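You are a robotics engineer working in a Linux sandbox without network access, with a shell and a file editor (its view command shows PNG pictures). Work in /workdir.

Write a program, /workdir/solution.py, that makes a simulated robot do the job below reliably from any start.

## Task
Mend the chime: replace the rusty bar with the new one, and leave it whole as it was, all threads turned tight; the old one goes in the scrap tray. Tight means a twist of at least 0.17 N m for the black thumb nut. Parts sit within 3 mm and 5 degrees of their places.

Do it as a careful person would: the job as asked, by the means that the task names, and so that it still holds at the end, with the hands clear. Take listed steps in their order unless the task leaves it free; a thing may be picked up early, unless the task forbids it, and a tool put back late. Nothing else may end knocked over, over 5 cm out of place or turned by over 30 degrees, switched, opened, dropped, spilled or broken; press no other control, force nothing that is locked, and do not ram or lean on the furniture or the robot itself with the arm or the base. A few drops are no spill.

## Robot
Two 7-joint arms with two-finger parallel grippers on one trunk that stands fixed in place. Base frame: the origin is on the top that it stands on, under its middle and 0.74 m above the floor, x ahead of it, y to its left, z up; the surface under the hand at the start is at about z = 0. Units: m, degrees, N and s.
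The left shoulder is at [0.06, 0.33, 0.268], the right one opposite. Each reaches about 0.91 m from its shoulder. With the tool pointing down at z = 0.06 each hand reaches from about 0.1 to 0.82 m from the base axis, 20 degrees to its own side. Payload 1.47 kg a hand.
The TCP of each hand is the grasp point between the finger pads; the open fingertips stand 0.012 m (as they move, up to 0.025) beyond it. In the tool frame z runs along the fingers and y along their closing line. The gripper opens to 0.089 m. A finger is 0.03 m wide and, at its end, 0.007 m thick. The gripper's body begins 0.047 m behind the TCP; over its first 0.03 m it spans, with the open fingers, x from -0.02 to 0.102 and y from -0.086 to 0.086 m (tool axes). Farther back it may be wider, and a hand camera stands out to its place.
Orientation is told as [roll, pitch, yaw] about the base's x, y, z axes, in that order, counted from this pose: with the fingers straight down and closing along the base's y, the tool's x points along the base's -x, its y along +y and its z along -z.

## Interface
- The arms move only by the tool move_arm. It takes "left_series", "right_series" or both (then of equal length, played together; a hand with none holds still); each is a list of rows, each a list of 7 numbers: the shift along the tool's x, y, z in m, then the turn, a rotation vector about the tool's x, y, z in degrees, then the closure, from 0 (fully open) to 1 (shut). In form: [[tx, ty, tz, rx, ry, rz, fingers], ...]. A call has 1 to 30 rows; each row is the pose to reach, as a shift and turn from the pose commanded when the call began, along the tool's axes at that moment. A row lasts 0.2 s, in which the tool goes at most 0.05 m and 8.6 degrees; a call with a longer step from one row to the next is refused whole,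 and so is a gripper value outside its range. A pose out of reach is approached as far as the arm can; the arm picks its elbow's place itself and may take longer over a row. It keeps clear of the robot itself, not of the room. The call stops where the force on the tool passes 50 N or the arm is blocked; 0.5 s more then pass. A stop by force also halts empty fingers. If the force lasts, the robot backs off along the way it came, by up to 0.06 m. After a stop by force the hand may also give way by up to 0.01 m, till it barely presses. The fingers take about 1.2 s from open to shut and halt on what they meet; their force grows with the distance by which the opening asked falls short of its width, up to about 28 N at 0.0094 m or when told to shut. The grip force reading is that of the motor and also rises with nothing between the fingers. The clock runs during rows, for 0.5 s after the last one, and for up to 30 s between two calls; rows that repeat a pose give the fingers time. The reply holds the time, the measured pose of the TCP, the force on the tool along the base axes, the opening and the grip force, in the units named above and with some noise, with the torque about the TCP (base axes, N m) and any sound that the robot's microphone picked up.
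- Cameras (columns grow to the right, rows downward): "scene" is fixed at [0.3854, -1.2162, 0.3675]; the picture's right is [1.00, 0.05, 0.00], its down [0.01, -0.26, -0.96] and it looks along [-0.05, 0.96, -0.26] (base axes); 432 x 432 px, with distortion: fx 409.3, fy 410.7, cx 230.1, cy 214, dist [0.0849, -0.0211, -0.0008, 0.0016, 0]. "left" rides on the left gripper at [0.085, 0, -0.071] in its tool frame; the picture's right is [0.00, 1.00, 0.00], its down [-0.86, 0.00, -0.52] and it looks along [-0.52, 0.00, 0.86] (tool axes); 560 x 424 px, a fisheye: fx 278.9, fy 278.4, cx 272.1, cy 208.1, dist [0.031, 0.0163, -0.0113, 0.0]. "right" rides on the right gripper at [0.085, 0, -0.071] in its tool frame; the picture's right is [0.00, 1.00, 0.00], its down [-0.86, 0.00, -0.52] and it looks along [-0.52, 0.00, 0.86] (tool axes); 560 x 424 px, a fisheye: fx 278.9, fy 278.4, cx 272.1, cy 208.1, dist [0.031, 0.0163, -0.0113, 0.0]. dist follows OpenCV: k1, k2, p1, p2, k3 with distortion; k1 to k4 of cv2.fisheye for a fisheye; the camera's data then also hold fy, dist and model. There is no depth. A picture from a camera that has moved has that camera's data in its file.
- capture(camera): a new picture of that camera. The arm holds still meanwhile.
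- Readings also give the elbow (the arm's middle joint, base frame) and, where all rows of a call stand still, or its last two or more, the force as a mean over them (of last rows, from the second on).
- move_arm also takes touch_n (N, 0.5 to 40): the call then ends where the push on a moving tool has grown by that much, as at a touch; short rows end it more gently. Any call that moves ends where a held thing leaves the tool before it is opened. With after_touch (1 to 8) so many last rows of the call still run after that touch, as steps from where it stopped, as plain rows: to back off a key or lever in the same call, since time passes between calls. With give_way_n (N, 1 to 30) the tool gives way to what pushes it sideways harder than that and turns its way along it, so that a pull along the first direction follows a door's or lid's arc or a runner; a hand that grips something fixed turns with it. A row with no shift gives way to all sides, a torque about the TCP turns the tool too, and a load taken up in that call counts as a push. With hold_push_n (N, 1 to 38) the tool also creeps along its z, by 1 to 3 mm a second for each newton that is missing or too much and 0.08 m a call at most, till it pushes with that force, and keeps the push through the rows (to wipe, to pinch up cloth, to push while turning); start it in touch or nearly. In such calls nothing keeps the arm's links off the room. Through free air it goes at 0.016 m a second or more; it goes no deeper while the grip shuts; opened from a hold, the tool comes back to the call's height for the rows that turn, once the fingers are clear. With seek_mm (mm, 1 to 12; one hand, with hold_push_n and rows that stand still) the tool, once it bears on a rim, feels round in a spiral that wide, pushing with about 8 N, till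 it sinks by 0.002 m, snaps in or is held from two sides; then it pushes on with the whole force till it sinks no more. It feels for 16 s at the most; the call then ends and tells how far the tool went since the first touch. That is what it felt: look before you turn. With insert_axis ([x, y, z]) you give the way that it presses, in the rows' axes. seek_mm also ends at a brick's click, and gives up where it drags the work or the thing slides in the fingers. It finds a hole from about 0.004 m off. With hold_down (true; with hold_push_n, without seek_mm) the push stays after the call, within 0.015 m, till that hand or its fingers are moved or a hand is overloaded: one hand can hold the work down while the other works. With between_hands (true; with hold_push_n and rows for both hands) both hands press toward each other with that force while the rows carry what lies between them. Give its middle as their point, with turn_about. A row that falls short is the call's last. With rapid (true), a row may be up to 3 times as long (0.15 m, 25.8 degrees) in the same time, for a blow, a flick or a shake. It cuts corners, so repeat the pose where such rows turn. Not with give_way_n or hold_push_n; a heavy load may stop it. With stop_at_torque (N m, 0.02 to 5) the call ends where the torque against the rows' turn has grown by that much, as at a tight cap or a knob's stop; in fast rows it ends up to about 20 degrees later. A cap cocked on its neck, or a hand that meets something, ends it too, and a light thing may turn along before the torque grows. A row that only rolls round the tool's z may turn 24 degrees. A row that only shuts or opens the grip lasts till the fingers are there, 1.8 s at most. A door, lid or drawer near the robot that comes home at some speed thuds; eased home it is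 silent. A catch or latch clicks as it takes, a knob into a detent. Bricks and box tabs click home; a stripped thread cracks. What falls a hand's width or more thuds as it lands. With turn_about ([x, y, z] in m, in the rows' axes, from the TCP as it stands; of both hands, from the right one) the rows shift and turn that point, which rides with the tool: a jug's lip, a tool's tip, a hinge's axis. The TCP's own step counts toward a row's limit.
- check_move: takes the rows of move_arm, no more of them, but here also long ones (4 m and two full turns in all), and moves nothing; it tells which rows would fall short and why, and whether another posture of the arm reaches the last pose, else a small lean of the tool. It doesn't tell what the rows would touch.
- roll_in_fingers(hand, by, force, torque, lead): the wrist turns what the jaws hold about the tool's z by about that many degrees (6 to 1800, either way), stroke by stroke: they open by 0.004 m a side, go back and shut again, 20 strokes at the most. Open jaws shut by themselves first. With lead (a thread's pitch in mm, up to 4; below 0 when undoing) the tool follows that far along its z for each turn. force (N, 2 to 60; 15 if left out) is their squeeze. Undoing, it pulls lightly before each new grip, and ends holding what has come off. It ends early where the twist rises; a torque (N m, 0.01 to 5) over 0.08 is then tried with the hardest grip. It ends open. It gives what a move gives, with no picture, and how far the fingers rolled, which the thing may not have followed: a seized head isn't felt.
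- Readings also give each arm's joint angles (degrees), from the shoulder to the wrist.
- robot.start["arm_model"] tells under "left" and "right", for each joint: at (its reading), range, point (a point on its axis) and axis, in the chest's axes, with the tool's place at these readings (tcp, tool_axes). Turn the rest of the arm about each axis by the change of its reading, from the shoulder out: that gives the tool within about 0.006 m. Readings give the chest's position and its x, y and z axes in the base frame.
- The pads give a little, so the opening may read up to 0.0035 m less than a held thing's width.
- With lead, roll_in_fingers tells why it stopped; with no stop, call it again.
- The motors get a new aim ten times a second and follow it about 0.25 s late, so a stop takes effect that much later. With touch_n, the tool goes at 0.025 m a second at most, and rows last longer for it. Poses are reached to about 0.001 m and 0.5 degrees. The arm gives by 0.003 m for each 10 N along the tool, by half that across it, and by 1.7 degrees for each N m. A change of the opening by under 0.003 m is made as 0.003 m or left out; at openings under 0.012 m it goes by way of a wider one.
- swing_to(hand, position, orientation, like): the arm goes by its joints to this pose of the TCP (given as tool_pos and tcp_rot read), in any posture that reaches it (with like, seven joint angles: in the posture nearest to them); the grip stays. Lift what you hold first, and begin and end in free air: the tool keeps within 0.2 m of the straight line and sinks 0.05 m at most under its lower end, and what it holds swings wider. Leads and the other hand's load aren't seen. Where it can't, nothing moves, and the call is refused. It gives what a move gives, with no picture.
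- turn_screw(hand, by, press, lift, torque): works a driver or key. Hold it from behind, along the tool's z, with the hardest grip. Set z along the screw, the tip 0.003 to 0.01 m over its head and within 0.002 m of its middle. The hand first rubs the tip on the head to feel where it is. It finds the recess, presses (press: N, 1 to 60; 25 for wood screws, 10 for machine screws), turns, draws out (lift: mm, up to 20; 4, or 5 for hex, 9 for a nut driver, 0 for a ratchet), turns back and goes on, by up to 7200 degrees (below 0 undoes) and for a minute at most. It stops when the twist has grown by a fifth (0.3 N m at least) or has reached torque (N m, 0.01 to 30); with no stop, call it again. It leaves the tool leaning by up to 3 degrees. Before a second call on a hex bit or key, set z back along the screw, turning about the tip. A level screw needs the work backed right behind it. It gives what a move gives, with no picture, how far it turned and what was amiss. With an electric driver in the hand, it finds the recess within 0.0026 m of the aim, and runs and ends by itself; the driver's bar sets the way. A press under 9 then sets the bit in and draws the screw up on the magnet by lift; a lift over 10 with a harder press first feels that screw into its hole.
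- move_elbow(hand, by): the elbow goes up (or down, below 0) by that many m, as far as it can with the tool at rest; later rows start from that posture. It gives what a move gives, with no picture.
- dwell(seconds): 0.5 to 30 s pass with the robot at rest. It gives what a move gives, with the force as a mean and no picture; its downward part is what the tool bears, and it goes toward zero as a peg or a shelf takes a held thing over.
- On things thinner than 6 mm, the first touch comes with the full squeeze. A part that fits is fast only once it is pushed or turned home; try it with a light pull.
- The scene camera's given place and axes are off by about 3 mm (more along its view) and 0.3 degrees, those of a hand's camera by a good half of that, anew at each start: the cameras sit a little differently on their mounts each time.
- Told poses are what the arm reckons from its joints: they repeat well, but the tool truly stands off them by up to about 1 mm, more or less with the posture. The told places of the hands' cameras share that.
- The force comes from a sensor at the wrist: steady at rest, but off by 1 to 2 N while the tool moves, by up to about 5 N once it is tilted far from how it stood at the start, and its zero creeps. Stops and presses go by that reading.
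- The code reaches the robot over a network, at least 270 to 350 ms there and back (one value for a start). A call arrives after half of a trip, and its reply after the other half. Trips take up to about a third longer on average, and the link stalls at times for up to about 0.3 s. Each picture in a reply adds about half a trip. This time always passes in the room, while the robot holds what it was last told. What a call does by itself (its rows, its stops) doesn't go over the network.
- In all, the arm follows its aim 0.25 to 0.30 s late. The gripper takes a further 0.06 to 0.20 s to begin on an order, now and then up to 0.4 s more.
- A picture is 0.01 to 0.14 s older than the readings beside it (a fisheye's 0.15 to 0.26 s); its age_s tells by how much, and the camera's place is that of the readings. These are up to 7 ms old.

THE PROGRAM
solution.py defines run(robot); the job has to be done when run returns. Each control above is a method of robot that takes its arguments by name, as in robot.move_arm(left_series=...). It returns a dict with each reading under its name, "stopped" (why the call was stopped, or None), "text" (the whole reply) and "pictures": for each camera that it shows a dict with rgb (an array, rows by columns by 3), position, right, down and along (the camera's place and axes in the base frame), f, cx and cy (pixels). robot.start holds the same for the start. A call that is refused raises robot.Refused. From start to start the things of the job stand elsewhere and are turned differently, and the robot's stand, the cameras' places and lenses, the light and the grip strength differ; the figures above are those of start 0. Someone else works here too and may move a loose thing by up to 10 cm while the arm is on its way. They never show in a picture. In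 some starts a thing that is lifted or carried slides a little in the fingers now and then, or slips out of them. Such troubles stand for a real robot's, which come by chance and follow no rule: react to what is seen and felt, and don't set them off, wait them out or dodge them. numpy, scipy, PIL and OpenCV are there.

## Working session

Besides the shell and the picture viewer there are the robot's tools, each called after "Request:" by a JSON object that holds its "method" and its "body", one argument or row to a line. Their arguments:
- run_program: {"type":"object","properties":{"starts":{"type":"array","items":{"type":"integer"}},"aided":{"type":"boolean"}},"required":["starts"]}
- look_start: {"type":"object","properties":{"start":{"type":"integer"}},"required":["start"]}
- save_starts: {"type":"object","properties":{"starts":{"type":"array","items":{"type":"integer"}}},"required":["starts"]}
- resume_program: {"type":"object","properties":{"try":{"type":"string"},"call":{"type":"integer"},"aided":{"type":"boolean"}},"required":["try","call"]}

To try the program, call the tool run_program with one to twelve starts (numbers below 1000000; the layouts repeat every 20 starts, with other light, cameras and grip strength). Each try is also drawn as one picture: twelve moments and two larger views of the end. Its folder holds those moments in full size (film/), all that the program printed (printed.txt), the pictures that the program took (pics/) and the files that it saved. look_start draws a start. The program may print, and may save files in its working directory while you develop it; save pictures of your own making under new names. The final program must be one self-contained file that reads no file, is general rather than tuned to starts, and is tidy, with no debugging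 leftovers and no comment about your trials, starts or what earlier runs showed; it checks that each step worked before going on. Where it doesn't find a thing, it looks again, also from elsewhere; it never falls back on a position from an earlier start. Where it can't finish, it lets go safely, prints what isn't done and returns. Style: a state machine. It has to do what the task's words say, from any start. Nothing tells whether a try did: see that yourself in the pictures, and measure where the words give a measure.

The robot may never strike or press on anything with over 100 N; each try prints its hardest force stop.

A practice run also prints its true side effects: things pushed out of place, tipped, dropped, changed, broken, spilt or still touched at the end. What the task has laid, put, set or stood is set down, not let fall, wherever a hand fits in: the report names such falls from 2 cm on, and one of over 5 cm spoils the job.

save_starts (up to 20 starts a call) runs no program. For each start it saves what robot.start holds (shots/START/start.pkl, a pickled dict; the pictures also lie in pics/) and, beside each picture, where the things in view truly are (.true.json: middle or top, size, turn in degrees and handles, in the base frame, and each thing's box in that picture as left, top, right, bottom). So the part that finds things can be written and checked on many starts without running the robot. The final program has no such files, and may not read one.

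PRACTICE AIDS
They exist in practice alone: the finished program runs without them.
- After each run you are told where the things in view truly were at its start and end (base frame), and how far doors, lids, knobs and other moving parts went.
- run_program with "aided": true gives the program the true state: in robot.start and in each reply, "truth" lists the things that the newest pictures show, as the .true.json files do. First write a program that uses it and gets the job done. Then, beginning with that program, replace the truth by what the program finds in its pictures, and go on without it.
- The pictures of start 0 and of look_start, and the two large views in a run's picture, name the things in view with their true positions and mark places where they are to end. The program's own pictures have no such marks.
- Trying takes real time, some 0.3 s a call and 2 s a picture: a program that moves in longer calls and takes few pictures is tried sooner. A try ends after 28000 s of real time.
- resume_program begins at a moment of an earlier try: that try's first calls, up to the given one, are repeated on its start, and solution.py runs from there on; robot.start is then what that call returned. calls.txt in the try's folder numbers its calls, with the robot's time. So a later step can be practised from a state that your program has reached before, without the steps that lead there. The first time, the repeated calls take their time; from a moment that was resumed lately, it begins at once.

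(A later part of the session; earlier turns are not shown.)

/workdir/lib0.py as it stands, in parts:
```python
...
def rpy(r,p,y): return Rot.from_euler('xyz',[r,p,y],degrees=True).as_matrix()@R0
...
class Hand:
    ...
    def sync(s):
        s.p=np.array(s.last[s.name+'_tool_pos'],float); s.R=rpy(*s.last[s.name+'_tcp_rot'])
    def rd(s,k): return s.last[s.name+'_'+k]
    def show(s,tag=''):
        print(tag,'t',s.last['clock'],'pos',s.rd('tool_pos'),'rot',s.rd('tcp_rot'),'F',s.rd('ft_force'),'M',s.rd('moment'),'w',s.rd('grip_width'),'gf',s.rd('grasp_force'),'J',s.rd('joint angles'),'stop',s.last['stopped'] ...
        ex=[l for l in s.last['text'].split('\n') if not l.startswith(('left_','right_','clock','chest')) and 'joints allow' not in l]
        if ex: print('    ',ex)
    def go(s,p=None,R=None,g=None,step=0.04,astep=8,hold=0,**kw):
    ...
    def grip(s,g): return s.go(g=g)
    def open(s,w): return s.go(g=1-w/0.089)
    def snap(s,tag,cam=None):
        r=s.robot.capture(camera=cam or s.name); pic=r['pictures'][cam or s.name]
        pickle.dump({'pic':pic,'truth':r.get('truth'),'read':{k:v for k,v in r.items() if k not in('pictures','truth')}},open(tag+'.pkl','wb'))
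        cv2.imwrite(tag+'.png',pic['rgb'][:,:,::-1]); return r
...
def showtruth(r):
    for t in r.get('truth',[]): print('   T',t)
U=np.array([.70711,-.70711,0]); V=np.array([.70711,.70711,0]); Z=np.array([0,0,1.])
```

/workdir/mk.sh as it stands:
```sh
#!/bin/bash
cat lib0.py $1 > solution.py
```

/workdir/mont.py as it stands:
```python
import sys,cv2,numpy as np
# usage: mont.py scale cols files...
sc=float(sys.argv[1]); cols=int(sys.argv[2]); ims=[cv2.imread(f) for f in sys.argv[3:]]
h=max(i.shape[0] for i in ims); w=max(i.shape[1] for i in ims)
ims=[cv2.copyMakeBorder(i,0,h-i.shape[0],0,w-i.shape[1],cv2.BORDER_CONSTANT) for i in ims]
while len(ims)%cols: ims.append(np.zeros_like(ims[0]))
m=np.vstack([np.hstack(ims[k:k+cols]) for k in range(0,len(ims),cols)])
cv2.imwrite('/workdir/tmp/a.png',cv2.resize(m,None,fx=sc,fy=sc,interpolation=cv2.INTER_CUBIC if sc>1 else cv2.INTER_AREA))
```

View /workdir/tmp/a.png

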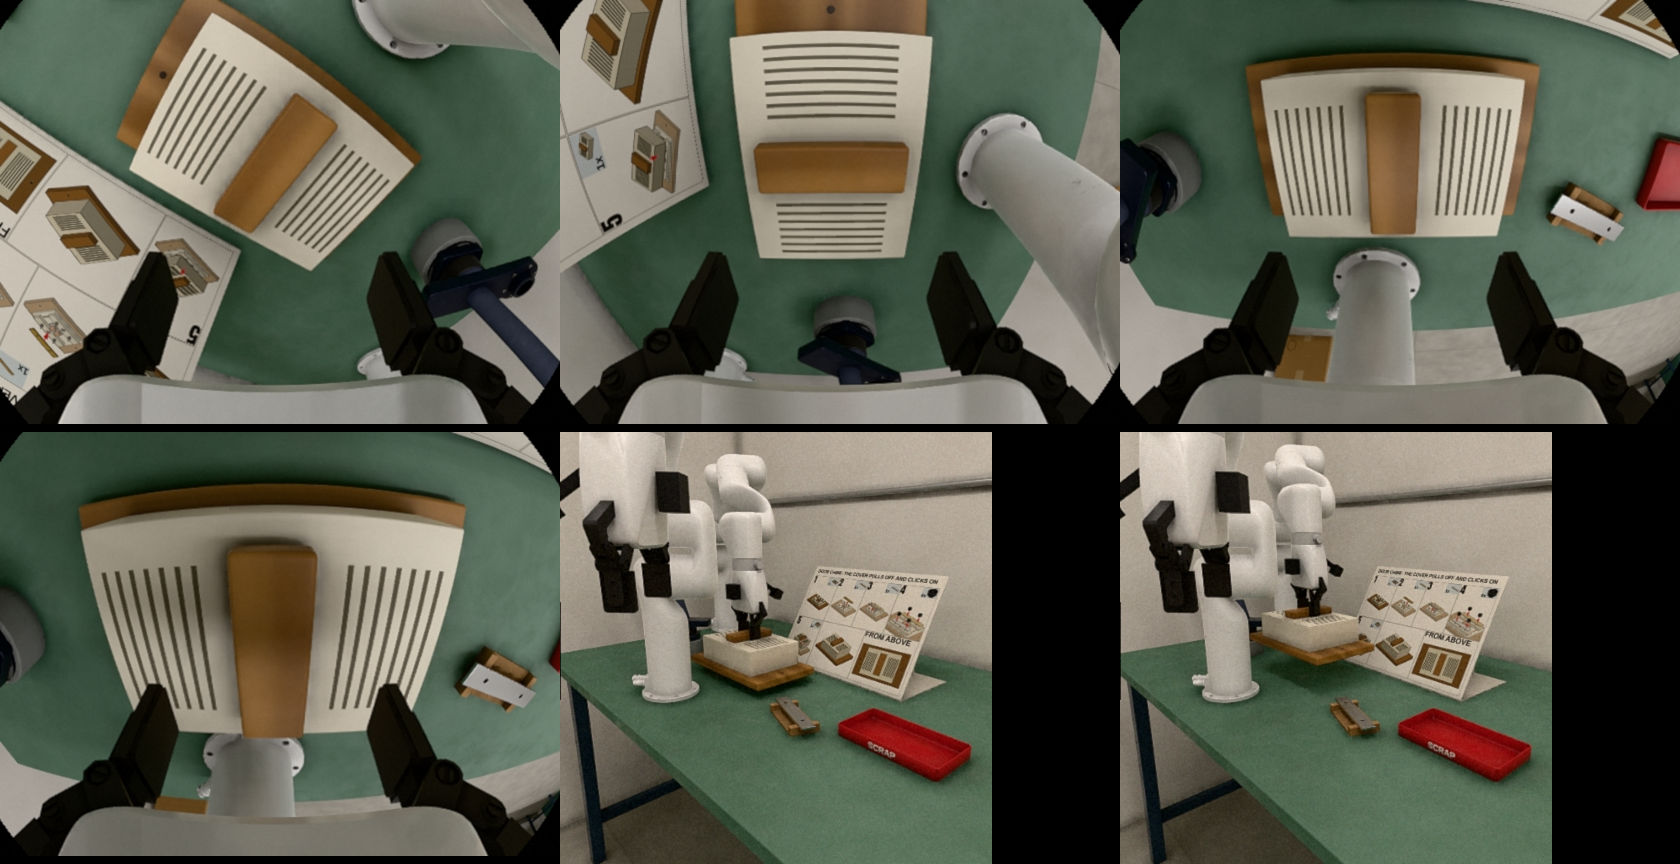

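```bash
cd /workdir; cat > p3.py <<'EOF'
def tilt(R,axis,deg): return Rot.from_rotvec(axis*deg,degrees=True).as_matrix()@R
def run(robot):
    H=Hand(robot,'right'); L=Hand(robot,'left')
    L.go([L.p[0],L.p[1],0.32]); L.show()
    H.go([0.42,-0.52,0.32]); H.show()
    c=np.array([0.226,-0.198,0.])
    H.go(c+U*0.33-V*0.1+Z*0.25,rpy(0,0,135),g=1); H.show()
    Rh=tilt(rpy(0,0,135),V,25)
    tip=c+U*0.128+Z*0.03
    H.go(tip+U*0.08+Z*0.1,Rh); H.show()
    H.go(tip+Z*0.04-Rh[:,2]*0.025); H.show()
    H.go(tip-Rh[:,2]*0.025); H.show(); H.snap('h0'); H.snap('h1','scene')
    H.go(H.p-Z*0.02,touch_n=3,step=0.002); H.show()
    H.go(H.p-Z*0.003,step=0.002,hold=2); H.show(); print(H.rd('elbow'))
    L.go(c-U*0.05+V*0.05+Z*0.25,rpy(0,0,130)); L.show()
    L.go(c-U*0.05+V*0.05+Z*0.18,rpy(0,0,225)); L.show()
    L.go(c+Z*0.14,g=0.3); L.show()
    L.go(c+Z*0.1035,hold=1); L.show()
    L.grip(1); L.show()
    for i in range(12):
        r=L.go(L.p+Z*0.002,hold=2); L.show(); print('      RF',r['right_ft_force'],r['right_tool_pos'])
    r=L.snap('c4','scene'); showtruth(r)
EOF
./mk.sh p3.py
```

```text
(no output)
```

Request:
{"method": "run_program", "body": {
  "starts": [0],
  "aided": true
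}}

```text
start 0: the program ran to its end; ended at 47 s after 28 calls; force stops 0; side effects: chime base is still touched; chime cover is still touched; picture: runs/005_start0/film.png
truly, at the start (base frame, m): new bar middle [0.353, -0.463, 0.019], turned -66.0 degrees; chime cover middle [0.226, -0.198, 0.057], turned -45.0 degrees; scrap tray top [0.544, -0.552, 0.004], turned -45.0 degrees; leaflet middle [0.509, -0.138, 0.133], turned -46.0 degrees; card rest middle [0.353, -0.463, 0.009], turned -66.0 degrees; scrap tray middle [0.544, -0.552, 0.013], turned -45.0 degrees; door chime base middle [0.226, -0.198, 0.03], turned -45.0 degrees
truly, at the end (base frame, m): new bar middle [0.353, -0.463, 0.019], turned -66.0 degrees; chime cover middle [0.226, -0.198, 0.08], turned -45.0 degrees; scrap tray top [0.544, -0.552, 0.004], turned -45.0 degrees; door chime base middle [0.226, -0.197, 0.03], turned -45.0 degrees; card rest middle [0.353, -0.463, 0.009], turned -66.0 degrees; leaflet middle [0.509, -0.138, 0.133], turned -46.0 degrees; scrap tray middle [0.544, -0.552, 0.013], turned -45.0 degrees
F [0.0, 0.3, -1.8] M [-0.05, 0.01, 0.01] w 0.04 gf 27.6 J [59.2, 23.5, 14.9, 106.3, -7.6, 51.0, 122.7] stop None
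      RF [-2.8, 3.3, 10.9] [0.3242, -0.2951, 0.0467]
 t 38.6 pos [0.2251, -0.1973, 0.1165] rot [0.1, -0.1, -135.0] F [-0.2, 0.1, -2.0] M [-0.03, -0.03, 0.0] w 0.04 gf 27.2 J [59.2, 23.4, 15.0, 106.2, -7.5, 51.3, 122.7] stop None
      RF [-2.7, 3.1, 10.7] [0.3243, -0.2951, 0.0467]
 t 40.1 pos [0.2253, -0.1982, 0.1189] rot [0.1, -0.1, -135.0] F [-0.3, 0.3, -1.9] M [-0.05, -0.04, 0.0] w 0.04 gf 27.6 J [59.2, 23.2, 15.0, 105.9, -7.4, 51.7, 122.6] stop None
      RF [-2.8, 3.3, 10.9] [0.3243, -0.2951, 0.0467]
 t 41.6 pos [0.2254, -0.198, 0.1207] rot [0.1, -0.1, -135.0] F [-0.2, 0.4, -1.8] M [-0.07, -0.02, 0.01] w 0.04 gf 27.4 J [59.2, 23.1, 15.0, 105.9, -7.4, 51.9, 122.6] stop None
      RF [-2.6, 3.0, 10.8] [0.3243, -0.2952, 0.0467]
 t 43.0 pos [0.2253, -0.198, 0.1232] rot [0.1, -0.1, -135.0] F [-0.3, 0.2, -1.8] M [-0.04, -0.03, 0.0] w 0.04 gf 28.0 J [59.1, 22.9, 15.1, 105.8, -7.3, 52.2, 122.5] stop None
      RF [-2.6, 3.2, 10.6] [0.3243, -0.2952, 0.0467]
 t 44.6 pos [0.2255, -0.198, 0.1251] rot [0.1, -0.1, -135.0] F [-0.3, 0.2, -1.8] M [-0.04, -0.05, 0.0] w 0.04 gf 27.4 J [59.1, 22.7, 15.1, 105.7, -7.2, 52.5, 122.5] stop None
      RF [-2.8, 2.9, 10.7] [0.3243, -0.2952, 0.0467]
 t 46.0 pos [0.2252, -0.1978, 0.1265] rot [0.1, -0.1, -135.0] F [-0.3, 0.2, -1.9] M [-0.03, -0.04, 0.0] w 0.04 gf 28.0 J [59.1, 22.6, 15.1, 105.6, -7.2, 52.7, 122.5] stop None
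      RF [-2.8, 2.9, 10.4] [0.3243, -0.2952, 0.0467]
   T {'name': 'new bar', 'centre': [0.353, -0.463, 0.019], 'size': [0.152, 0.028, 0.004], 'yaw': -66.0, 'tilt': 0, 'foot_top_z': [0.017, 0.022]}
   T {'name': 'chime cover', 'centre': [0.226, -0.198, 0.08], 'size': [0.209, 0.151, 0.078], 'yaw': -45.0, 'tilt': 0, 'foot_top_z': [0.041, 0.119]}
   T {'name': 'scrap tray', 'top': [0.544, -0.552, 0.004], 'size': [0.19, 0.1], 'yaw': -45.0}
   T {'name': 'door chime base', 'centre': [0.226, -0.197, 0.03], 'size': [0.3, 0.18, 0.061], 'yaw': -45.0, 'tilt': 0, 'foot_top_z': [0.0, 0.061]}
   T {'name': 'card rest', 'centre': [0.353, -0.463, 0.009], 'size': [0.12, 0.06, 0.017], 'yaw': -66.0, 'tilt': 0, 'foot_top_z': [0.0, 0.017]}
   T {'name': 'leaflet', 'centre': [0.509, -0.138, 0.133], 'size': [0.42, 0.193, 0.265], 'yaw': -46.0, 'tilt': 0, 'foot_top_z': [0.0, 0.265]}
   T {'name': 'scrap tray', 'centre': [0.544, -0.552, 0.013], 'size': [0.2, 0.11, 0.025], 'yaw': -45.0, 'tilt': 0, 'foot_top_z': [0.0, 0.025]}
```

```bash
cd /workdir; d=$(ls -d runs/* | tail -1); grep -v "^   T" $d/printed.txt | head -48 | cut -c1-250
```

```text
 t 1.1 pos [0.4613, -0.0316, 0.3193] rot [0.0, 0.0, 0.1] F [-0.1, 0.1, -0.4] M [-0.03, -0.01, 0.0] w 0.0889 gf 0.0 J [33.1, 12.5, 10.3, 86.6, -2.2, 81.1, -136.4] stop None
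 t 2.4 pos [0.42, -0.5202, 0.3201] rot [-0.1, -0.1, 0.0] F [0.2, 0.0, -0.3] M [0.0, 0.03, 0.0] w 0.0889 gf 0.1 J [-73.7, -18.9, 39.0, 116.3, 12.0, 78.8, 141.4] stop None
 t 6.7 pos [0.3887, -0.5017, 0.2495] rot [0.3, 0.0, 135.2] F [0.1, 0.0, -0.1] M [0.0, 0.01, 0.0] w 0.0 gf 18.0 J [-48.5, -21.0, 18.7, 133.1, 6.9, 67.0, 11.1] stop None
 t 8.8 pos [0.3727, -0.3444, 0.1302] rot [-0.1, -25.0, 135.2] F [0.4, 0.2, -0.4] M [-0.03, 0.08, 0.03] w 0.0 gf 17.4 J [-42.0, -5.9, 29.9, 138.9, 17.1, 68.9, 22.6] stop None
 t 10.0 pos [0.3235, -0.2962, 0.0924] rot [0.0, -24.9, 135.1] F [-0.3, 0.6, -0.3] M [-0.08, -0.02, 0.02] w 0.0 gf 17.9 J [-36.9, -12.5, 32.5, 152.0, 25.2, 61.5, 22.0] stop None
 t 11.3 pos [0.3245, -0.2957, 0.0522] rot [-0.1, -25.1, 135.2] F [0.2, -0.1, -0.1] M [0.0, 0.03, 0.01] w 0.0 gf 17.2 J [-37.0, -4.0, 33.5, 153.5, 23.6, 51.9, 22.6] stop None
 t 14.1 pos [0.3246, -0.296, 0.0467] rot [-0.1, -25.0, 135.2] F [0.2, -0.2, 0.3] M [-0.03, 0.02, 0.01] w 0.0 gf 17.4 J [-36.9, -2.9, 33.5, 153.7, 23.3, 50.5, 22.7] stop stopped in row 5 (right hand): the force on the tool changed by as much as was as
     ["stopped in row 5 (right hand): the force on the tool changed by as much as was asked; the commanded pose now lies on the row's line, as far along as the tool got"]
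 t 15.8 pos [0.3246, -0.2959, 0.0467] rot [0.0, -25.0, 135.2] F [-3.0, 0.7, 10.6] M [-0.01, 0.1, 0.01] w 0.0 gf 22.6 J [-36.9, -2.8, 33.5, 153.6, 23.2, 50.6, 22.8] stop None
[0.1009, -0.3249, 0.5631]
 t 20.1 pos [0.2252, -0.1273, 0.2498] rot [0.1, -0.2, 130.0] F [0.3, 0.3, -0.1] M [-0.05, 0.05, -0.01] w 0.0889 gf 0.0 J [50.6, 2.7, 19.8, 110.4, -0.8, 67.3, 20.7] stop None
 t 23.4 pos [0.2257, -0.1269, 0.1795] rot [0.1, 0.0, -134.8] F [-0.1, 0.1, -0.1] M [-0.01, -0.02, 0.0] w 0.0889 gf 0.1 J [53.0, 6.3, 17.6, 118.1, -2.3, 55.9, 116.9] stop None
 t 24.9 pos [0.226, -0.1977, 0.1393] rot [-0.1, 0.1, -134.9] F [-0.4, 0.1, -0.1] M [-0.03, -0.07, 0.0] w 0.0619 gf 0.0 J [59.0, 21.7, 15.3, 104.5, -6.9, 54.8, 122.3] stop None
 t 26.1 pos [0.2252, -0.1977, 0.1033] rot [0.0, 0.0, -135.0] F [0.0, 0.1, -0.4] M [-0.03, -0.01, 0.01] w 0.0619 gf 0.0 J [59.4, 24.6, 14.7, 106.7, -8.0, 49.6, 123.0] stop None
 t 28.3 pos [0.2259, -0.1982, 0.1036] rot [0.2, 0.0, -134.9] F [2.2, 0.8, 1.4] M [0.2, 0.11, 0.05] w 0.04 gf 27.4 J [59.3, 24.6, 14.7, 106.7, -8.1, 49.5, 123.1] stop None
 t 29.8 pos [0.2259, -0.1982, 0.1036] rot [0.2, -0.1, -134.9] F [3.3, -3.8, -4.2] M [0.07, -0.15, 0.06] w 0.04 gf 27.3 J [59.3, 24.6, 14.7, 106.7, -8.0, 49.5, 123.1] stop None
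      RF [-2.7, 1.1, 10.0] [0.3248, -0.2959, 0.0467]
 t 31.3 pos [0.2258, -0.1978, 0.1036] rot [0.1, -0.1, -134.9] F [3.9, -3.8, -4.7] M [0.5, 0.38, -0.15] w 0.04 gf 27.7 J [59.3, 24.6, 14.7, 106.7, -8.0, 49.5, 123.0] stop None
      RF [-3.2, 1.6, 11.5] [0.3246, -0.2957, 0.0467]
 t 32.8 pos [0.2258, -0.1973, 0.1037] rot [0.1, -0.1, -135.0] F [3.3, -3.6, -7.5] M [-0.3, -0.14, -0.09] w 0.04 gf 27.4 J [59.3, 24.5, 14.7, 106.8, -7.9, 49.5, 122.9] stop None
      RF [-3.1, 2.6, 10.6] [0.3242, -0.295, 0.0467]
 t 34.2 pos [0.2253, -0.1978, 0.1109] rot [0.1, -0.1, -135.0] F [-0.1, 0.1, -1.8] M [-0.02, -0.02, 0.01] w 0.04 gf 26.7 J [59.2, 23.9, 14.9, 106.4, -7.7, 50.5, 122.8] stop None
     ['heard: pop']
      RF [-2.8, 3.2, 10.8] [0.3242, -0.2951, 0.0467]
 t 35.7 pos [0.2253, -0.1976, 0.113] rot [0.1, -0.1, -135.0] F [-0.2, 0.4, -1.8] M [-0.07, -0.03, 0.01] w 0.04 gf 27.5 J [59.2, 23.7, 14.9, 106.4, -7.6, 50.8, 122.7] stop None
      RF [-2.8, 3.3, 10.9] [0.3242, -0.2951, 0.0467]
 t 37.2 pos [0.2252, -0.1975, 0.1147] rot [0.1, -0.1, -135.0] F [0.0, 0.3, -1.8] M [-0.05, 0.01, 0.01] w 0.04 gf 27.6 J [59.2, 23.5, 14.9, 106.3, -7.6, 51.0, 122.7] stop None
      RF [-2.8, 3.3, 10.9] [0.3242, -0.2951, 0.0467]
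 t 38.6 pos [0.2251, -0.1973, 0.1165] rot [0.1, -0.1, -135.0] F [-0.2, 0.1, -2.0] M [-0.03, -0.03, 0.0] w 0.04 gf 27.2 J [59.2, 23.4, 15.0, 106.2, -7.5, 51.3, 122.7] stop None
      RF [-2.7, 3.1, 10.7] [0.3243, -0.2951, 0.0467]
 t 40.1 pos [0.2253, -0.1982, 0.1189] rot [0.1, -0.1, -135.0] F [-0.3, 0.3, -1.9] M [-0.05, -0.04, 0.0] w 0.04 gf 27.6 J [59.2, 23.2, 15.0, 105.9, -7.4, 51.7, 122.6] stop None
      RF [-2.8, 3.3, 10.9] [0.3243, -0.2951, 0.0467]
 t 41.6 pos [0.2254, -0.198, 0.1207] rot [0.1, -0.1, -135.0] F [-0.2, 0.4, -1.8] M [-0.07, -0.02, 0.01] w 0.04 gf 27.4 J [59.2, 23.1, 15.0, 105.9, -7.4, 51.9, 122.6] stop None
      RF [-2.6, 3.0, 10.8] [0.3243, -0.2952, 0.0467]
 t 43.0 pos [0.2253, -0.198, 0.1232] rot [0.1, -0.1, -135.0] F [-0.3, 0.2, -1.8] M [-0.04, -0.03, 0.0] w 0.04 gf 28.0 J [59.1, 22.9, 15.1, 105.8, -7.3, 52.2, 122.5] stop None
      RF [-2.6, 3.2, 10.6] [0.3243, -0.2952, 0.0467]
 t 44.6 pos [0.2255, -0.198, 0.1251] rot [0.1, -0.1, -135.0] F [-0.3, 0.2, -1.8] M [-0.04, -0.05, 0.0] w 0.04 gf 27.4 J [59.1, 22.7, 15.1, 105.7, -7.2, 52.5, 122.5] stop None
      RF [-2.8, 2.9, 10.7] [0.3243, -0.2952, 0.0467]
 t 46.0 pos [0.2252, -0.1978, 0.1265] rot [0.1, -0.1, -135.0] F [-0.3, 0.2, -1.9] M [-0.03, -0.04, 0.0] w 0.04 gf 28.0 J [59.1, 22.6, 15.1, 105.6, -7.2, 52.7, 122.5] stop None
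      RF [-2.8, 2.9, 10.4] [0.3243, -0.2952, 0.0467]
```

```bash
cd /workdir; cat > geo.py <<'EOF'
import numpy as np, cv2, pickle, json
def project(pic,P):
    P=np.asarray(P,float); d=P-pic['position']
    x=d@pic['right']; y=d@pic['down']; z=d@pic['along']; k=pic['dist']
    if pic['model']=='fisheye':
        r=np.hypot(x,y)+1e-12; t=np.arctan2(r,z); t2=t*t
        s=t*(1+t2*(k[0]+t2*(k[1]+t2*(k[2]+t2*k[3]))))/r
        a,b=x*s,y*s; bad=t>1.35
    else:
        bad=z<0.05; z=np.maximum(z,0.05); x=x/z;y=y/z; r2=x*x+y*y; s=1+r2*(k[0]+r2*(k[1]+r2*k[4])); bad=bad|(r2>1.2)
        a=x*s+2*k[2]*x*y+k[3]*(r2+2*x*x); b=y*s+k[2]*(r2+2*y*y)+2*k[3]*x*y
    out=np.stack([a*pic['f']+pic['cx'],b*pic['fy']+pic['cy']],-1); out[bad]=-1e3
    return out
def ortho(pic,c,yaw,z,ur,vr,res):
    a=np.radians(yaw); U=np.array([np.cos(a),np.sin(a),0]); V=np.array([-U[1],U[0],0])
    us=np.arange(ur[0],ur[1],res); vs=np.arange(vr[1],vr[0],-res)
    P=np.array([c[0],c[1],z])+us[None,:,None]*U+vs[:,None,None]*V
    q=project(pic,P).astype(np.float32)
    return cv2.remap(pic['rgb'],q[...,0],q[...,1],cv2.INTER_CUBIC)
def things(i):
    th={}
    for c in ['scene','right','left']:
        for t in json.load(open(f'/workdir/shots/{i}/pics/000_{c}.true.json'))['things']:
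            if 'centre' in t: th[t['name']]=t
    return th
EOF
python3 - <<'EOF'
from geo import *
ims=[]
for i in (0,6,8,14,16,19):
    s=pickle.load(open(f'shots/{i}/start.pkl','rb')); th=things(i); b=th['door chime base']
    o=ortho(s['pictures']['scene'],b['centre'],b['yaw'],0,(-0.7,0.9),(-0.6,0.7),0.003)[:,:,::-1].copy()
    a=np.radians(b['yaw']); U=np.array([np.cos(a),np.sin(a)]); V=np.array([-U[1],U[0]])
    def px(p): d=np.array(p[:2])-b['centre'][:2]; return (int((d@U+0.7)/0.003),int((0.7-d@V)/0.003))
    for g in np.arange(-0.6,0.9,0.2):
        cv2.line(o,(int((g+0.7)/0.003),0),(int((g+0.7)/0.003),999),(200,200,200),1); cv2.line(o,(0,int((0.7-g)/0.003)),(999,int((0.7-g)/0.003)),(200,200,200),1)
    for t in th.values():
        aa=np.radians(t['yaw']); e=np.array([np.cos(aa),np.sin(aa)]); f=np.array([-e[1],e[0]])
        cv2.polylines(o,[np.array([px(t['centre'][:2]+sx*e*t['size'][0]/2+sy*f*t['size'][1]/2) for sx,sy in((1,1),(1,-1),(-1,-1),(-1,1))])],True,(0,255,255))
    for p in ((0.06,.33),(0.06,-.33)): cv2.circle(o,px(p),21,(255,0,255)); cv2.circle(o,px(p),int(0.7/0.003),(255,0,255))
    cv2.circle(o,px((0,0)),4,(0,0,255),-1); cv2.putText(o,str(i),(5,25),0,0.9,(0,255,255),2)
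    ims.append(o)
cv2.imwrite('tmp/a.png',np.vstack([np.hstack(ims[:3]),np.hstack(ims[3:])]))
for i in range(20):
    th=things(i); b=th['door chime base']; a=np.radians(b['yaw']); U=np.array([np.cos(a),np.sin(a)]); V=np.array([-U[1],U[0]])
    def uv(p): d=np.array(p[:2])-b['centre'][:2]; return np.round([d@U,d@V],3)
    t=th['leaflet']; aa=np.radians(t['yaw']); e=np.array([np.cos(aa),np.sin(aa)]); f=np.array([-e[1],e[0]])
    print(i,'bar',uv(th['new bar']['centre']),th['new bar']['yaw']-b['yaw'],'leaf front corners',uv(t['centre'][:2]-e*.21-f*.0965),uv(t['centre'][:2]+e*.21-f*.0965),'back',uv(t['centre'][:2]-e*.21+f*.0965),'L',uv((.06,.33)),'R',uv((.06,-.33)))
EOF
```

```text
0 bar [ 0.277 -0.098] -21.0 leaf front corners [-0.054  0.15 ] [0.366 0.142] back [-0.051  0.343] L [-0.491  0.256] R [-0.024 -0.211]
1 bar [ 0.259 -0.1  ] 8.0 leaf front corners [-0.029  0.293] [0.388 0.242] back [-0.006  0.485] L [-0.491  0.256] R [-0.024 -0.211]
2 bar [ 0.264 -0.062] 9.0 leaf front corners [-0.004  0.169] [0.405 0.264] back [-0.047  0.357] L [-0.491  0.256] R [-0.024 -0.211]
3 bar [0.254 0.011] -33.0 leaf front corners [-0.078  0.266] [0.341 0.236] back [-0.065  0.458] L [-0.491  0.256] R [-0.024 -0.211]
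4 bar [0.266 0.011] -4.0 leaf front corners [0.035 0.229] [0.452 0.178] back [0.059 0.42 ] L [-0.491  0.256] R [-0.024 -0.211]
5 bar [0.26  0.081] -39.0 leaf front corners [-0.049  0.298] [0.369 0.262] back [-0.032  0.491] L [-0.491  0.256] R [-0.024 -0.211]
6 bar [ 0.274 -0.121] -3.0 leaf front corners [-0.03   0.216] [0.389 0.246] back [-0.043  0.409] L [-0.491  0.256] R [-0.024 -0.211]
7 bar [ 0.26  -0.064] -14.0 leaf front corners [-0.001  0.222] [0.418 0.192] back [0.013 0.414] L [-0.491  0.256] R [-0.024 -0.211]
8 bar [ 0.241 -0.118] 32.0 leaf front corners [0.052 0.229] [0.466 0.295] back [0.021 0.42 ] L [-0.491  0.256] R [-0.024 -0.211]
9 bar [ 0.162 -0.176] -33.0 leaf front corners [0.063 0.197] [0.483 0.219] back [0.053 0.39 ] L [-0.491  0.256] R [-0.024 -0.211]
10 bar [ 0.276 -0.113] 4.0 leaf front corners [0.059 0.278] [0.465 0.169] back [0.109 0.464] L [-0.491  0.256] R [-0.024 -0.211]
11 bar [ 0.246 -0.049] 12.0 leaf front corners [0.025 0.225] [0.443 0.269] back [0.005 0.417] L [-0.491  0.256] R [-0.024 -0.211]
12 bar [ 0.254 -0.097] 0.0 leaf front corners [-0.04   0.175] [0.38 0.16] back [-0.033  0.368] L [-0.491  0.256] R [-0.024 -0.211]
13 bar [0.242 0.064] 23.0 leaf front corners [0.003 0.288] [0.4   0.152] back [0.066 0.471] L [-0.491  0.256] R [-0.024 -0.211]
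14 bar [0.284 0.042] 19.0 leaf front corners [-0.057  0.135] [0.359 0.194] back [-0.084  0.327] L [-0.441  0.256] R [ 0.025 -0.211]
15 bar [ 0.264 -0.076] 3.0 leaf front corners [-0.042  0.275] [0.359 0.152] back [0.014 0.459] L [-0.491  0.256] R [-0.024 -0.211]
16 bar [ 0.247 -0.012] 7.0 leaf front corners [-0.001  0.114] [0.401 0.237] back [-0.057  0.299] L [-0.491  0.206] R [-0.025 -0.261]
17 bar [ 0.246 -0.03 ] -19.0 leaf front corners [0.    0.253] [0.419 0.283] back [-0.013  0.446] L [-0.491  0.256] R [-0.024 -0.211]
18 bar [ 0.278 -0.097] 4.0 leaf front corners [-0.049  0.209] [0.36  0.303] back [-0.093  0.397] L [-0.491  0.256] R [-0.024 -0.211]
19 bar [ 0.261 -0.086] -12.0 leaf front corners [0.106 0.193] [0.521 0.127] back [0.136 0.383] L [-0.024  0.221] R [-0.491 -0.246]
```

View /workdir/tmp/a.png

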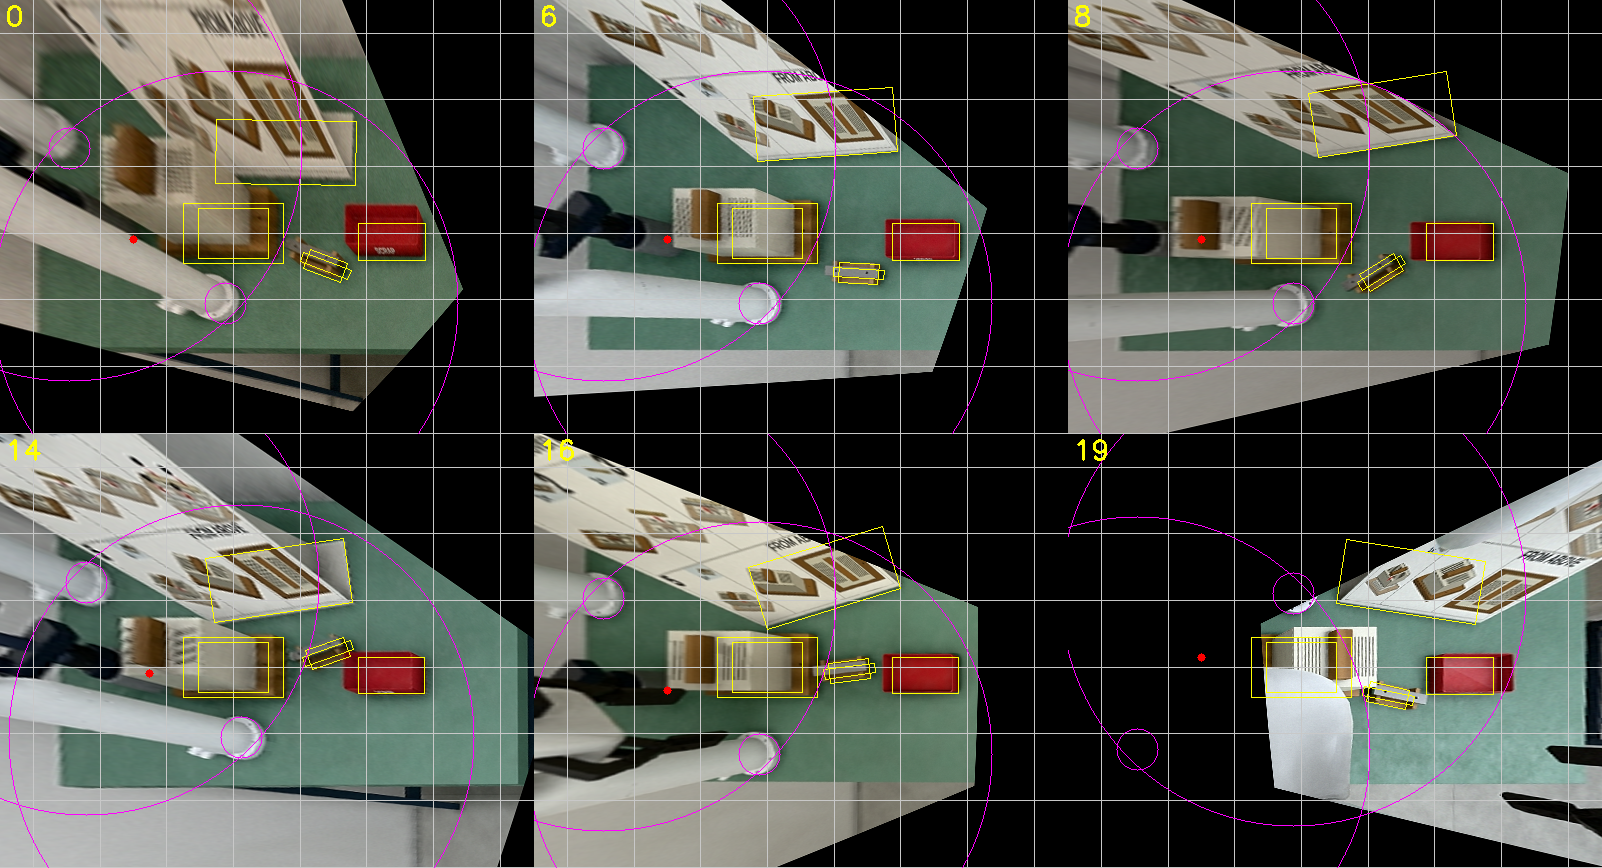

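```bash
cd /workdir; cat > p4.py <<'EOF'
def tilt(R,axis,deg): return Rot.from_rotvec(axis*deg,degrees=True).as_matrix()@R
def run(robot):
    H=Hand(robot,'right'); L=Hand(robot,'left'); L.g=1; H.g=1
    c=np.array([0.226,-0.198,0.])
    L.go(c+Z*0.17,rpy(0,0,225)); L.show()
    L.go(c-U*0.15+V*0.04+Z*0.17); L.show()
    L.go(c-U*0.22+V*0.22+Z*0.17); L.show()
    L.go(L.p-Z*0.075); L.show()
    L.go(L.p-Z*0.02,touch_n=3,step=0.002); L.show()
    L.open(0.06); L.show()
    L.go(L.p+Z*0.12); L.snap('k0')
    H.go(H.p+Z*0.05); H.go(c+U*0.3-V*0.2+Z*0.25,rpy(0,0,135),g=0); H.show()
    L.go(c-U*0.15+V*0.04+Z*0.21,g=0)
    L.go(c+Z*0.17,hold=1); L.show(); r=L.snap('i0'); showtruth(r)
    L.go(c+Z*0.11,hold=1); L.show(); r=L.snap('i1')
    L.go(c+Z*0.17,rpy(0,0,180),hold=1); L.show(); r=L.snap('i2')
    L.go(c+Z*0.17,rpy(0,0,135),hold=1); L.show(); r=L.snap('i3')
    L.go(c+Z*0.11,rpy(0,0,135),hold=1); L.show(); r=L.snap('i4')
    r=L.snap('i5','scene')
EOF
./mk.sh p4.py
```

```text
(no output)
```

Request:
{"method": "resume_program", "body": {
  "try": "005_start0",
  "call": 28,
  "aided": true
}}

```text
start 0: the program ran to its end; ended at 79 s after 22 calls; force stops 0; side effects: none; picture: runs/006_start0/film.png
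truly, at the start (base frame, m): new bar middle [0.353, -0.463, 0.019], turned -66.0 degrees; chime cover middle [0.226, -0.198, 0.057], turned -45.0 degrees; scrap tray top [0.544, -0.552, 0.004], turned -45.0 degrees; leaflet middle [0.509, -0.138, 0.133], turned -46.0 degrees; card rest middle [0.353, -0.463, 0.009], turned -66.0 degrees; scrap tray middle [0.544, -0.552, 0.013], turned -45.0 degrees; door chime base middle [0.226, -0.198, 0.03], turned -45.0 degrees
truly, at the end (base frame, m): brass tone bar middle [0.259, -0.165, 0.052], turned -45.0 degrees; new bar middle [0.353, -0.463, 0.019], turned -66.0 degrees; black thumb nut middle [0.162, -0.198, 0.062], turned -45.0 degrees; black thumb nut middle [0.226, -0.262, 0.062], turned -45.0 degrees; black thumb nut middle [0.227, -0.133, 0.062], turned -45.0 degrees; black thumb nut middle [0.291, -0.197, 0.062], turned -45.0 degrees; chime cover middle [0.227, 0.113, 0.039], turned -45.0 degrees; rusty bar middle [0.194, -0.23, 0.052], turned -45.0 degrees; scrap tray top [0.544, -0.552, 0.004], turned -45.0 degrees; door chime base middle [0.226, -0.197, 0.03], turned -45.0 degrees; card rest middle [0.353, -0.463, 0.009], turned -66.0 degrees; leaflet middle [0.509, -0.138, 0.133], turned -46.0 degrees; scrap tray middle [0.544, -0.552, 0.013], turned -45.0 degrees
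, 'size': [0.152, 0.028, 0.004], 'yaw': -66.0, 'tilt': 0, 'foot_top_z': [0.017, 0.022]}
   T {'name': 'black thumb nut', 'centre': [0.162, -0.198, 0.062], 'size': [0.025, 0.025, 0.016], 'yaw': -45.0, 'tilt': 0, 'foot_top_z': [0.054, 0.07]}
   T {'name': 'black thumb nut', 'centre': [0.226, -0.262, 0.062], 'size': [0.025, 0.025, 0.016], 'yaw': -45.0, 'tilt': 0, 'foot_top_z': [0.054, 0.07]}
   T {'name': 'black thumb nut', 'centre': [0.227, -0.133, 0.062], 'size': [0.025, 0.025, 0.016], 'yaw': -45.0, 'tilt': 0, 'foot_top_z': [0.054, 0.07]}
   T {'name': 'black thumb nut', 'centre': [0.291, -0.197, 0.062], 'size': [0.025, 0.025, 0.016], 'yaw': -45.0, 'tilt': 0, 'foot_top_z': [0.054, 0.07]}
   T {'name': 'chime cover', 'centre': [0.227, 0.113, 0.039], 'size': [0.209, 0.151, 0.078], 'yaw': -45.0, 'tilt': 0, 'foot_top_z': [0.0, 0.078]}
   T {'name': 'rusty bar', 'centre': [0.194, -0.23, 0.052], 'size': [0.152, 0.028, 0.004], 'yaw': -45.0, 'tilt': 0, 'foot_top_z': [0.05, 0.055]}
   T {'name': 'scrap tray', 'top': [0.544, -0.552, 0.004], 'size': [0.19, 0.1], 'yaw': -45.0}
   T {'name': 'door chime base', 'centre': [0.226, -0.197, 0.03], 'size': [0.3, 0.18, 0.061], 'yaw': -45.0, 'tilt': 0, 'foot_top_z': [0.0, 0.061]}
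   T {'name': 'card rest', 'centre': [0.353, -0.463, 0.009], 'size': [0.12, 0.06, 0.017], 'yaw': -66.0, 'tilt': 0, 'foot_top_z': [0.0, 0.017]}
   T {'name': 'leaflet', 'centre': [0.509, -0.138, 0.133], 'size': [0.42, 0.193, 0.265], 'yaw': -46.0, 'tilt': 0, 'foot_top_z': [0.0, 0.265]}
   T {'name': 'scrap tray', 'centre': [0.544, -0.552, 0.013], 'size': [0.2, 0.11, 0.025], 'yaw': -45.0, 'tilt': 0, 'foot_top_z': [0.0, 0.025]}
 t 70.3 pos [0.2263, -0.1983, 0.1096] rot [-0.1, 0.2, -135.0] F [0.2, 0.4, -0.3] M [-0.07, 0.03, 0.01] w 0.0889 gf 0.1 J [57.2, 24.6, 17.2, 105.9, -9.2, 51.0, 123.8] stop None
 t 73.1 pos [0.226, -0.1983, 0.1705] rot [0.2, -0.1, 179.7] F [-0.2, 0.6, 0.1] M [-0.11, -0.04, 0.01] w 0.0889 gf 0.1 J [50.3, 20.5, 25.2, 102.3, -9.8, 59.2, 78.8] stop None
 t 75.5 pos [0.2263, -0.1979, 0.1702] rot [0.2, 0.0, 148.6] F [0.2, 0.5, -0.1] M [-0.08, 0.02, 0.0] w 0.0889 gf 0.0 J [46.5, 21.2, 29.7, 102.3, -11.8, 59.5, 49.0] stop None
     ['left hand out of reach, approached as far as the arm can: row 5 (row 5: the arm would meet the other arm; short by 0.0 m and 6.0 degrees)']
 t 77.6 pos [0.2257, -0.1983, 0.1096] rot [0.1, -0.1, 134.9] F [0.0, 0.3, -0.1] M [-0.06, 0.0, 0.01] w 0.0889 gf 0.2 J [46.0, 26.6, 30.0, 105.8, -16.3, 51.9, 38.4] stop None
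```

```bash
cd /workdir; d=$(ls -d runs/* | tail -1); python3 mont.py 1.1 3 $d/i[0-5].png;  cat $d/printed.txt | head -14 | cut -c1-250
```

```text
 t 48.0 pos [0.2259, -0.1978, 0.171] rot [-0.1, 0.1, -135.0] F [-0.7, 0.4, -1.7] M [-0.06, -0.11, 0.0] w 0.04 gf 27.5 J [58.8, 19.5, 15.6, 102.2, -6.1, 59.3, 121.7] stop None
 t 49.8 pos [0.1483, -0.0636, 0.1712] rot [-0.1, 0.2, -135.0] F [-0.1, 0.1, -1.6] M [-0.03, -0.02, 0.01] w 0.04 gf 28.0 J [58.4, -8.8, 18.6, 135.9, 3.4, 52.7, 119.7] stop None
 t 51.8 pos [0.2262, 0.1131, 0.1715] rot [-0.1, 0.1, -135.0] F [-0.2, 0.1, -1.4] M [-0.03, -0.03, 0.01] w 0.04 gf 27.1 J [50.7, -36.9, 1.9, 158.8, 1.2, 58.1, 96.5] stop None
 t 53.0 pos [0.2259, 0.1134, 0.0965] rot [0.0, 0.2, -135.0] F [-0.1, 0.2, -1.8] M [-0.04, 0.0, 0.01] w 0.04 gf 27.4 J [49.9, -26.7, 3.1, 166.1, 1.9, 40.6, 96.3] stop None
 t 55.4 pos [0.2259, 0.1134, 0.0858] rot [-0.1, 0.1, -135.0] F [-0.2, 0.1, -1.9] M [-0.03, -0.04, 0.01] w 0.04 gf 27.7 J [49.7, -24.5, 3.4, 166.8, 2.0, 37.8, 96.1] stop stopped in row 8 (left hand): the force on the tool changed by as much as was ask
     ["stopped in row 8 (left hand): the force on the tool changed by as much as was asked; the commanded pose now lies on the row's line, as far along as the tool got"]
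 t 56.9 pos [0.2262, 0.1131, 0.0857] rot [-0.1, 0.1, -135.0] F [-0.2, 0.3, 0.1] M [-0.06, -0.04, 0.01] w 0.0605 gf 0.0 J [49.7, -24.3, 3.4, 166.7, 2.0, 37.7, 96.1] stop None
 t 62.7 pos [0.2971, -0.5518, 0.2497] rot [0.0, 0.2, 134.9] F [0.2, -0.1, -0.1] M [0.02, 0.03, 0.01] w 0.0889 gf 0.0 J [-52.1, -30.0, 7.6, 140.9, 4.1, 68.7, -1.9] stop None
 t 68.2 pos [0.2257, -0.1985, 0.1707] rot [-0.1, 0.1, -135.0] F [0.1, 0.2, -0.2] M [-0.05, 0.02, 0.01] w 0.0889 gf 0.0 J [56.6, 19.9, 18.3, 102.0, -7.2, 59.4, 122.5] stop None
   T {'name': 'brass tone bar', 'centre': [0.259, -0.165, 0.052], 'size': [0.172, 0.028, 0.004], 'yaw': -45.0, 'tilt': 0, 'foot_top_z': [0.05, 0.055]}
   T {'name': 'new bar', 'centre': [0.353, -0.463, 0.019], 'size': [0.152, 0.028, 0.004], 'yaw': -66.0, 'tilt': 0, 'foot_top_z': [0.017, 0.022]}
   T {'name': 'black thumb nut', 'centre': [0.162, -0.198, 0.062], 'size': [0.025, 0.025, 0.016], 'yaw': -45.0, 'tilt': 0, 'foot_top_z': [0.054, 0.07]}
   T {'name': 'black thumb nut', 'centre': [0.226, -0.262, 0.062], 'size': [0.025, 0.025, 0.016], 'yaw': -45.0, 'tilt': 0, 'foot_top_z': [0.054, 0.07]}
   T {'name': 'black thumb nut', 'centre': [0.227, -0.133, 0.062], 'size': [0.025, 0.025, 0.016], 'yaw': -45.0, 'tilt': 0, 'foot_top_z': [0.054, 0.07]}
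```

View /workdir/tmp/a.png

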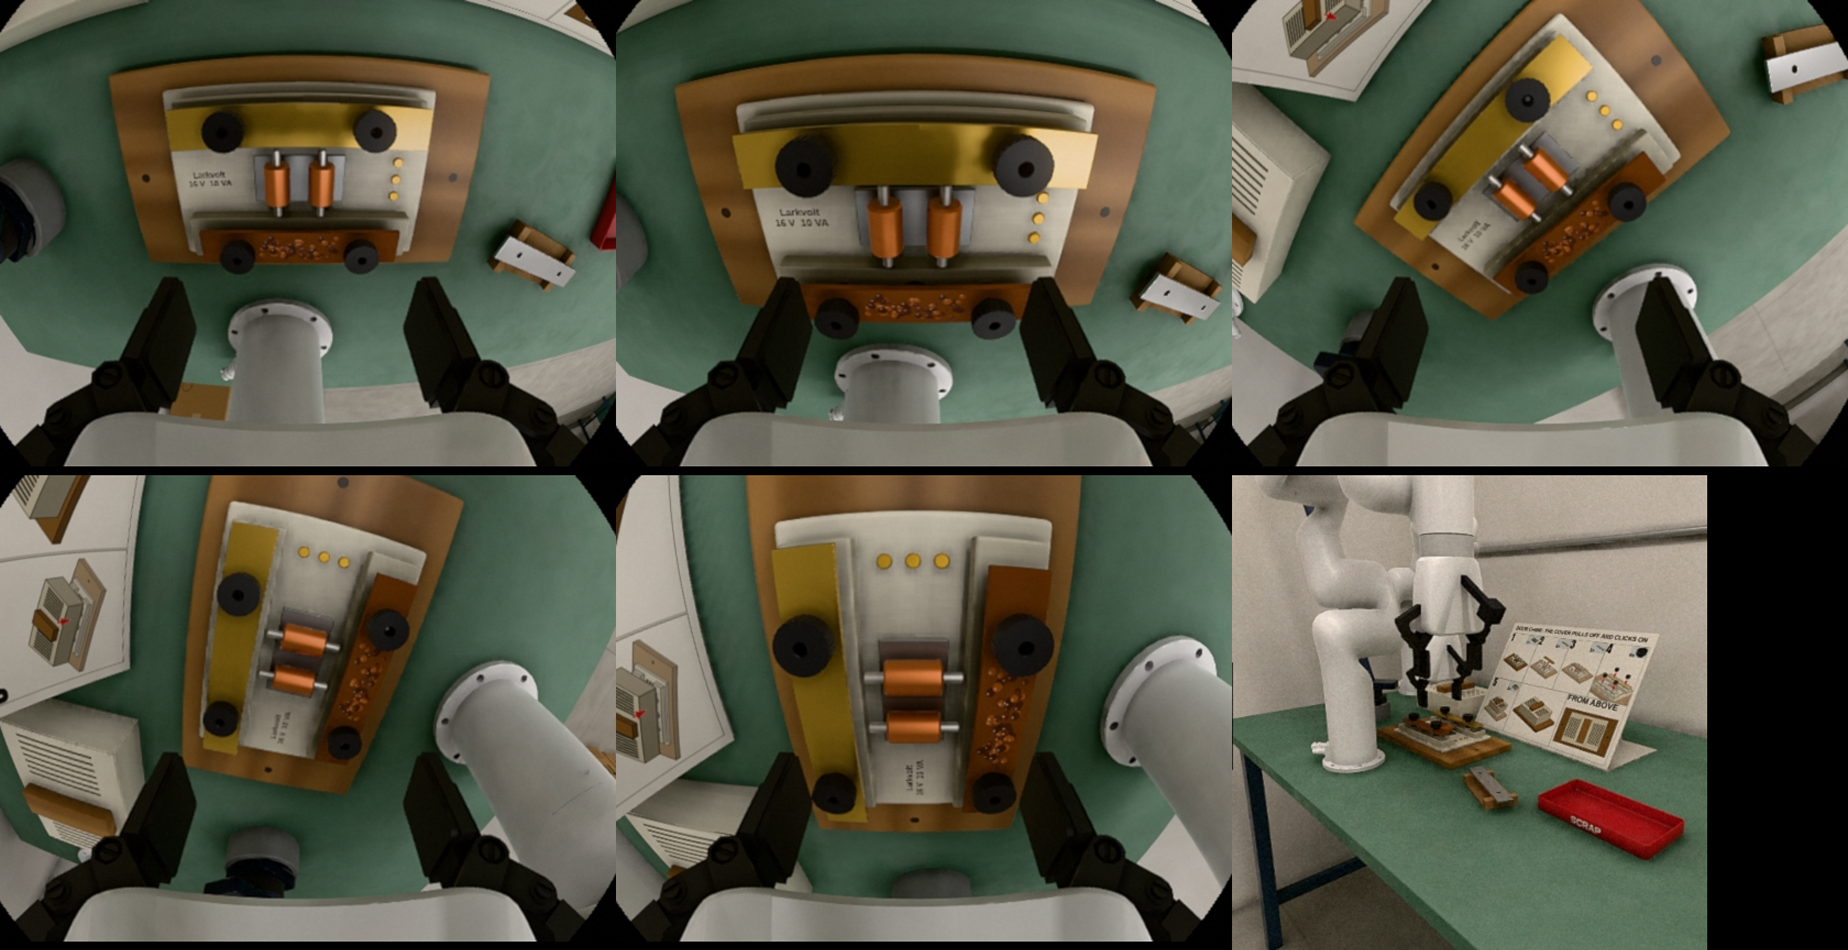

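```bash
cd /workdir
cat runs/006_start0/calls.txt | tail -3; cat > p5.py <<'EOF'
def run(robot):
    H=Hand(robot,'right'); L=Hand(robot,'left')
    c=np.array([0.226,-0.1975,0.])
    L.go(c+Z*0.17+V*0.02,rpy(0,0,200))
    H.go([0.06,-0.78,0.28],rpy(0,0,90)); H.show()
    H.go([-0.25,-0.70,0.28],rpy(0,0,50)); H.show(); print(H.rd('elbow'))
    n=c-U*0.0455-V*0.046
    L.go(n+Z*0.12,rpy(0,0,225),g=0.5); L.show(); print(L.last['text'][-150:]); L.snap('n0')
    L.go(n+Z*0.082,hold=2); L.show(); L.snap('n1'); L.snap('n2','scene')
    for i in range(3):
        L.last=robot.roll_in_fingers(hand='left',by=-720,lead=-1.0); L.sync(); L.show(); r=L.snap(f'n{3+i}')
        print([t for t in r['truth'] if 'nut' in t['name']][0])
        if L.rd('grasp_force')>5: break
EOF
./mk.sh p5.py
```

```text
48 77.6 s move_arm
49 78.0 s capture
50 78.5 s capture
```

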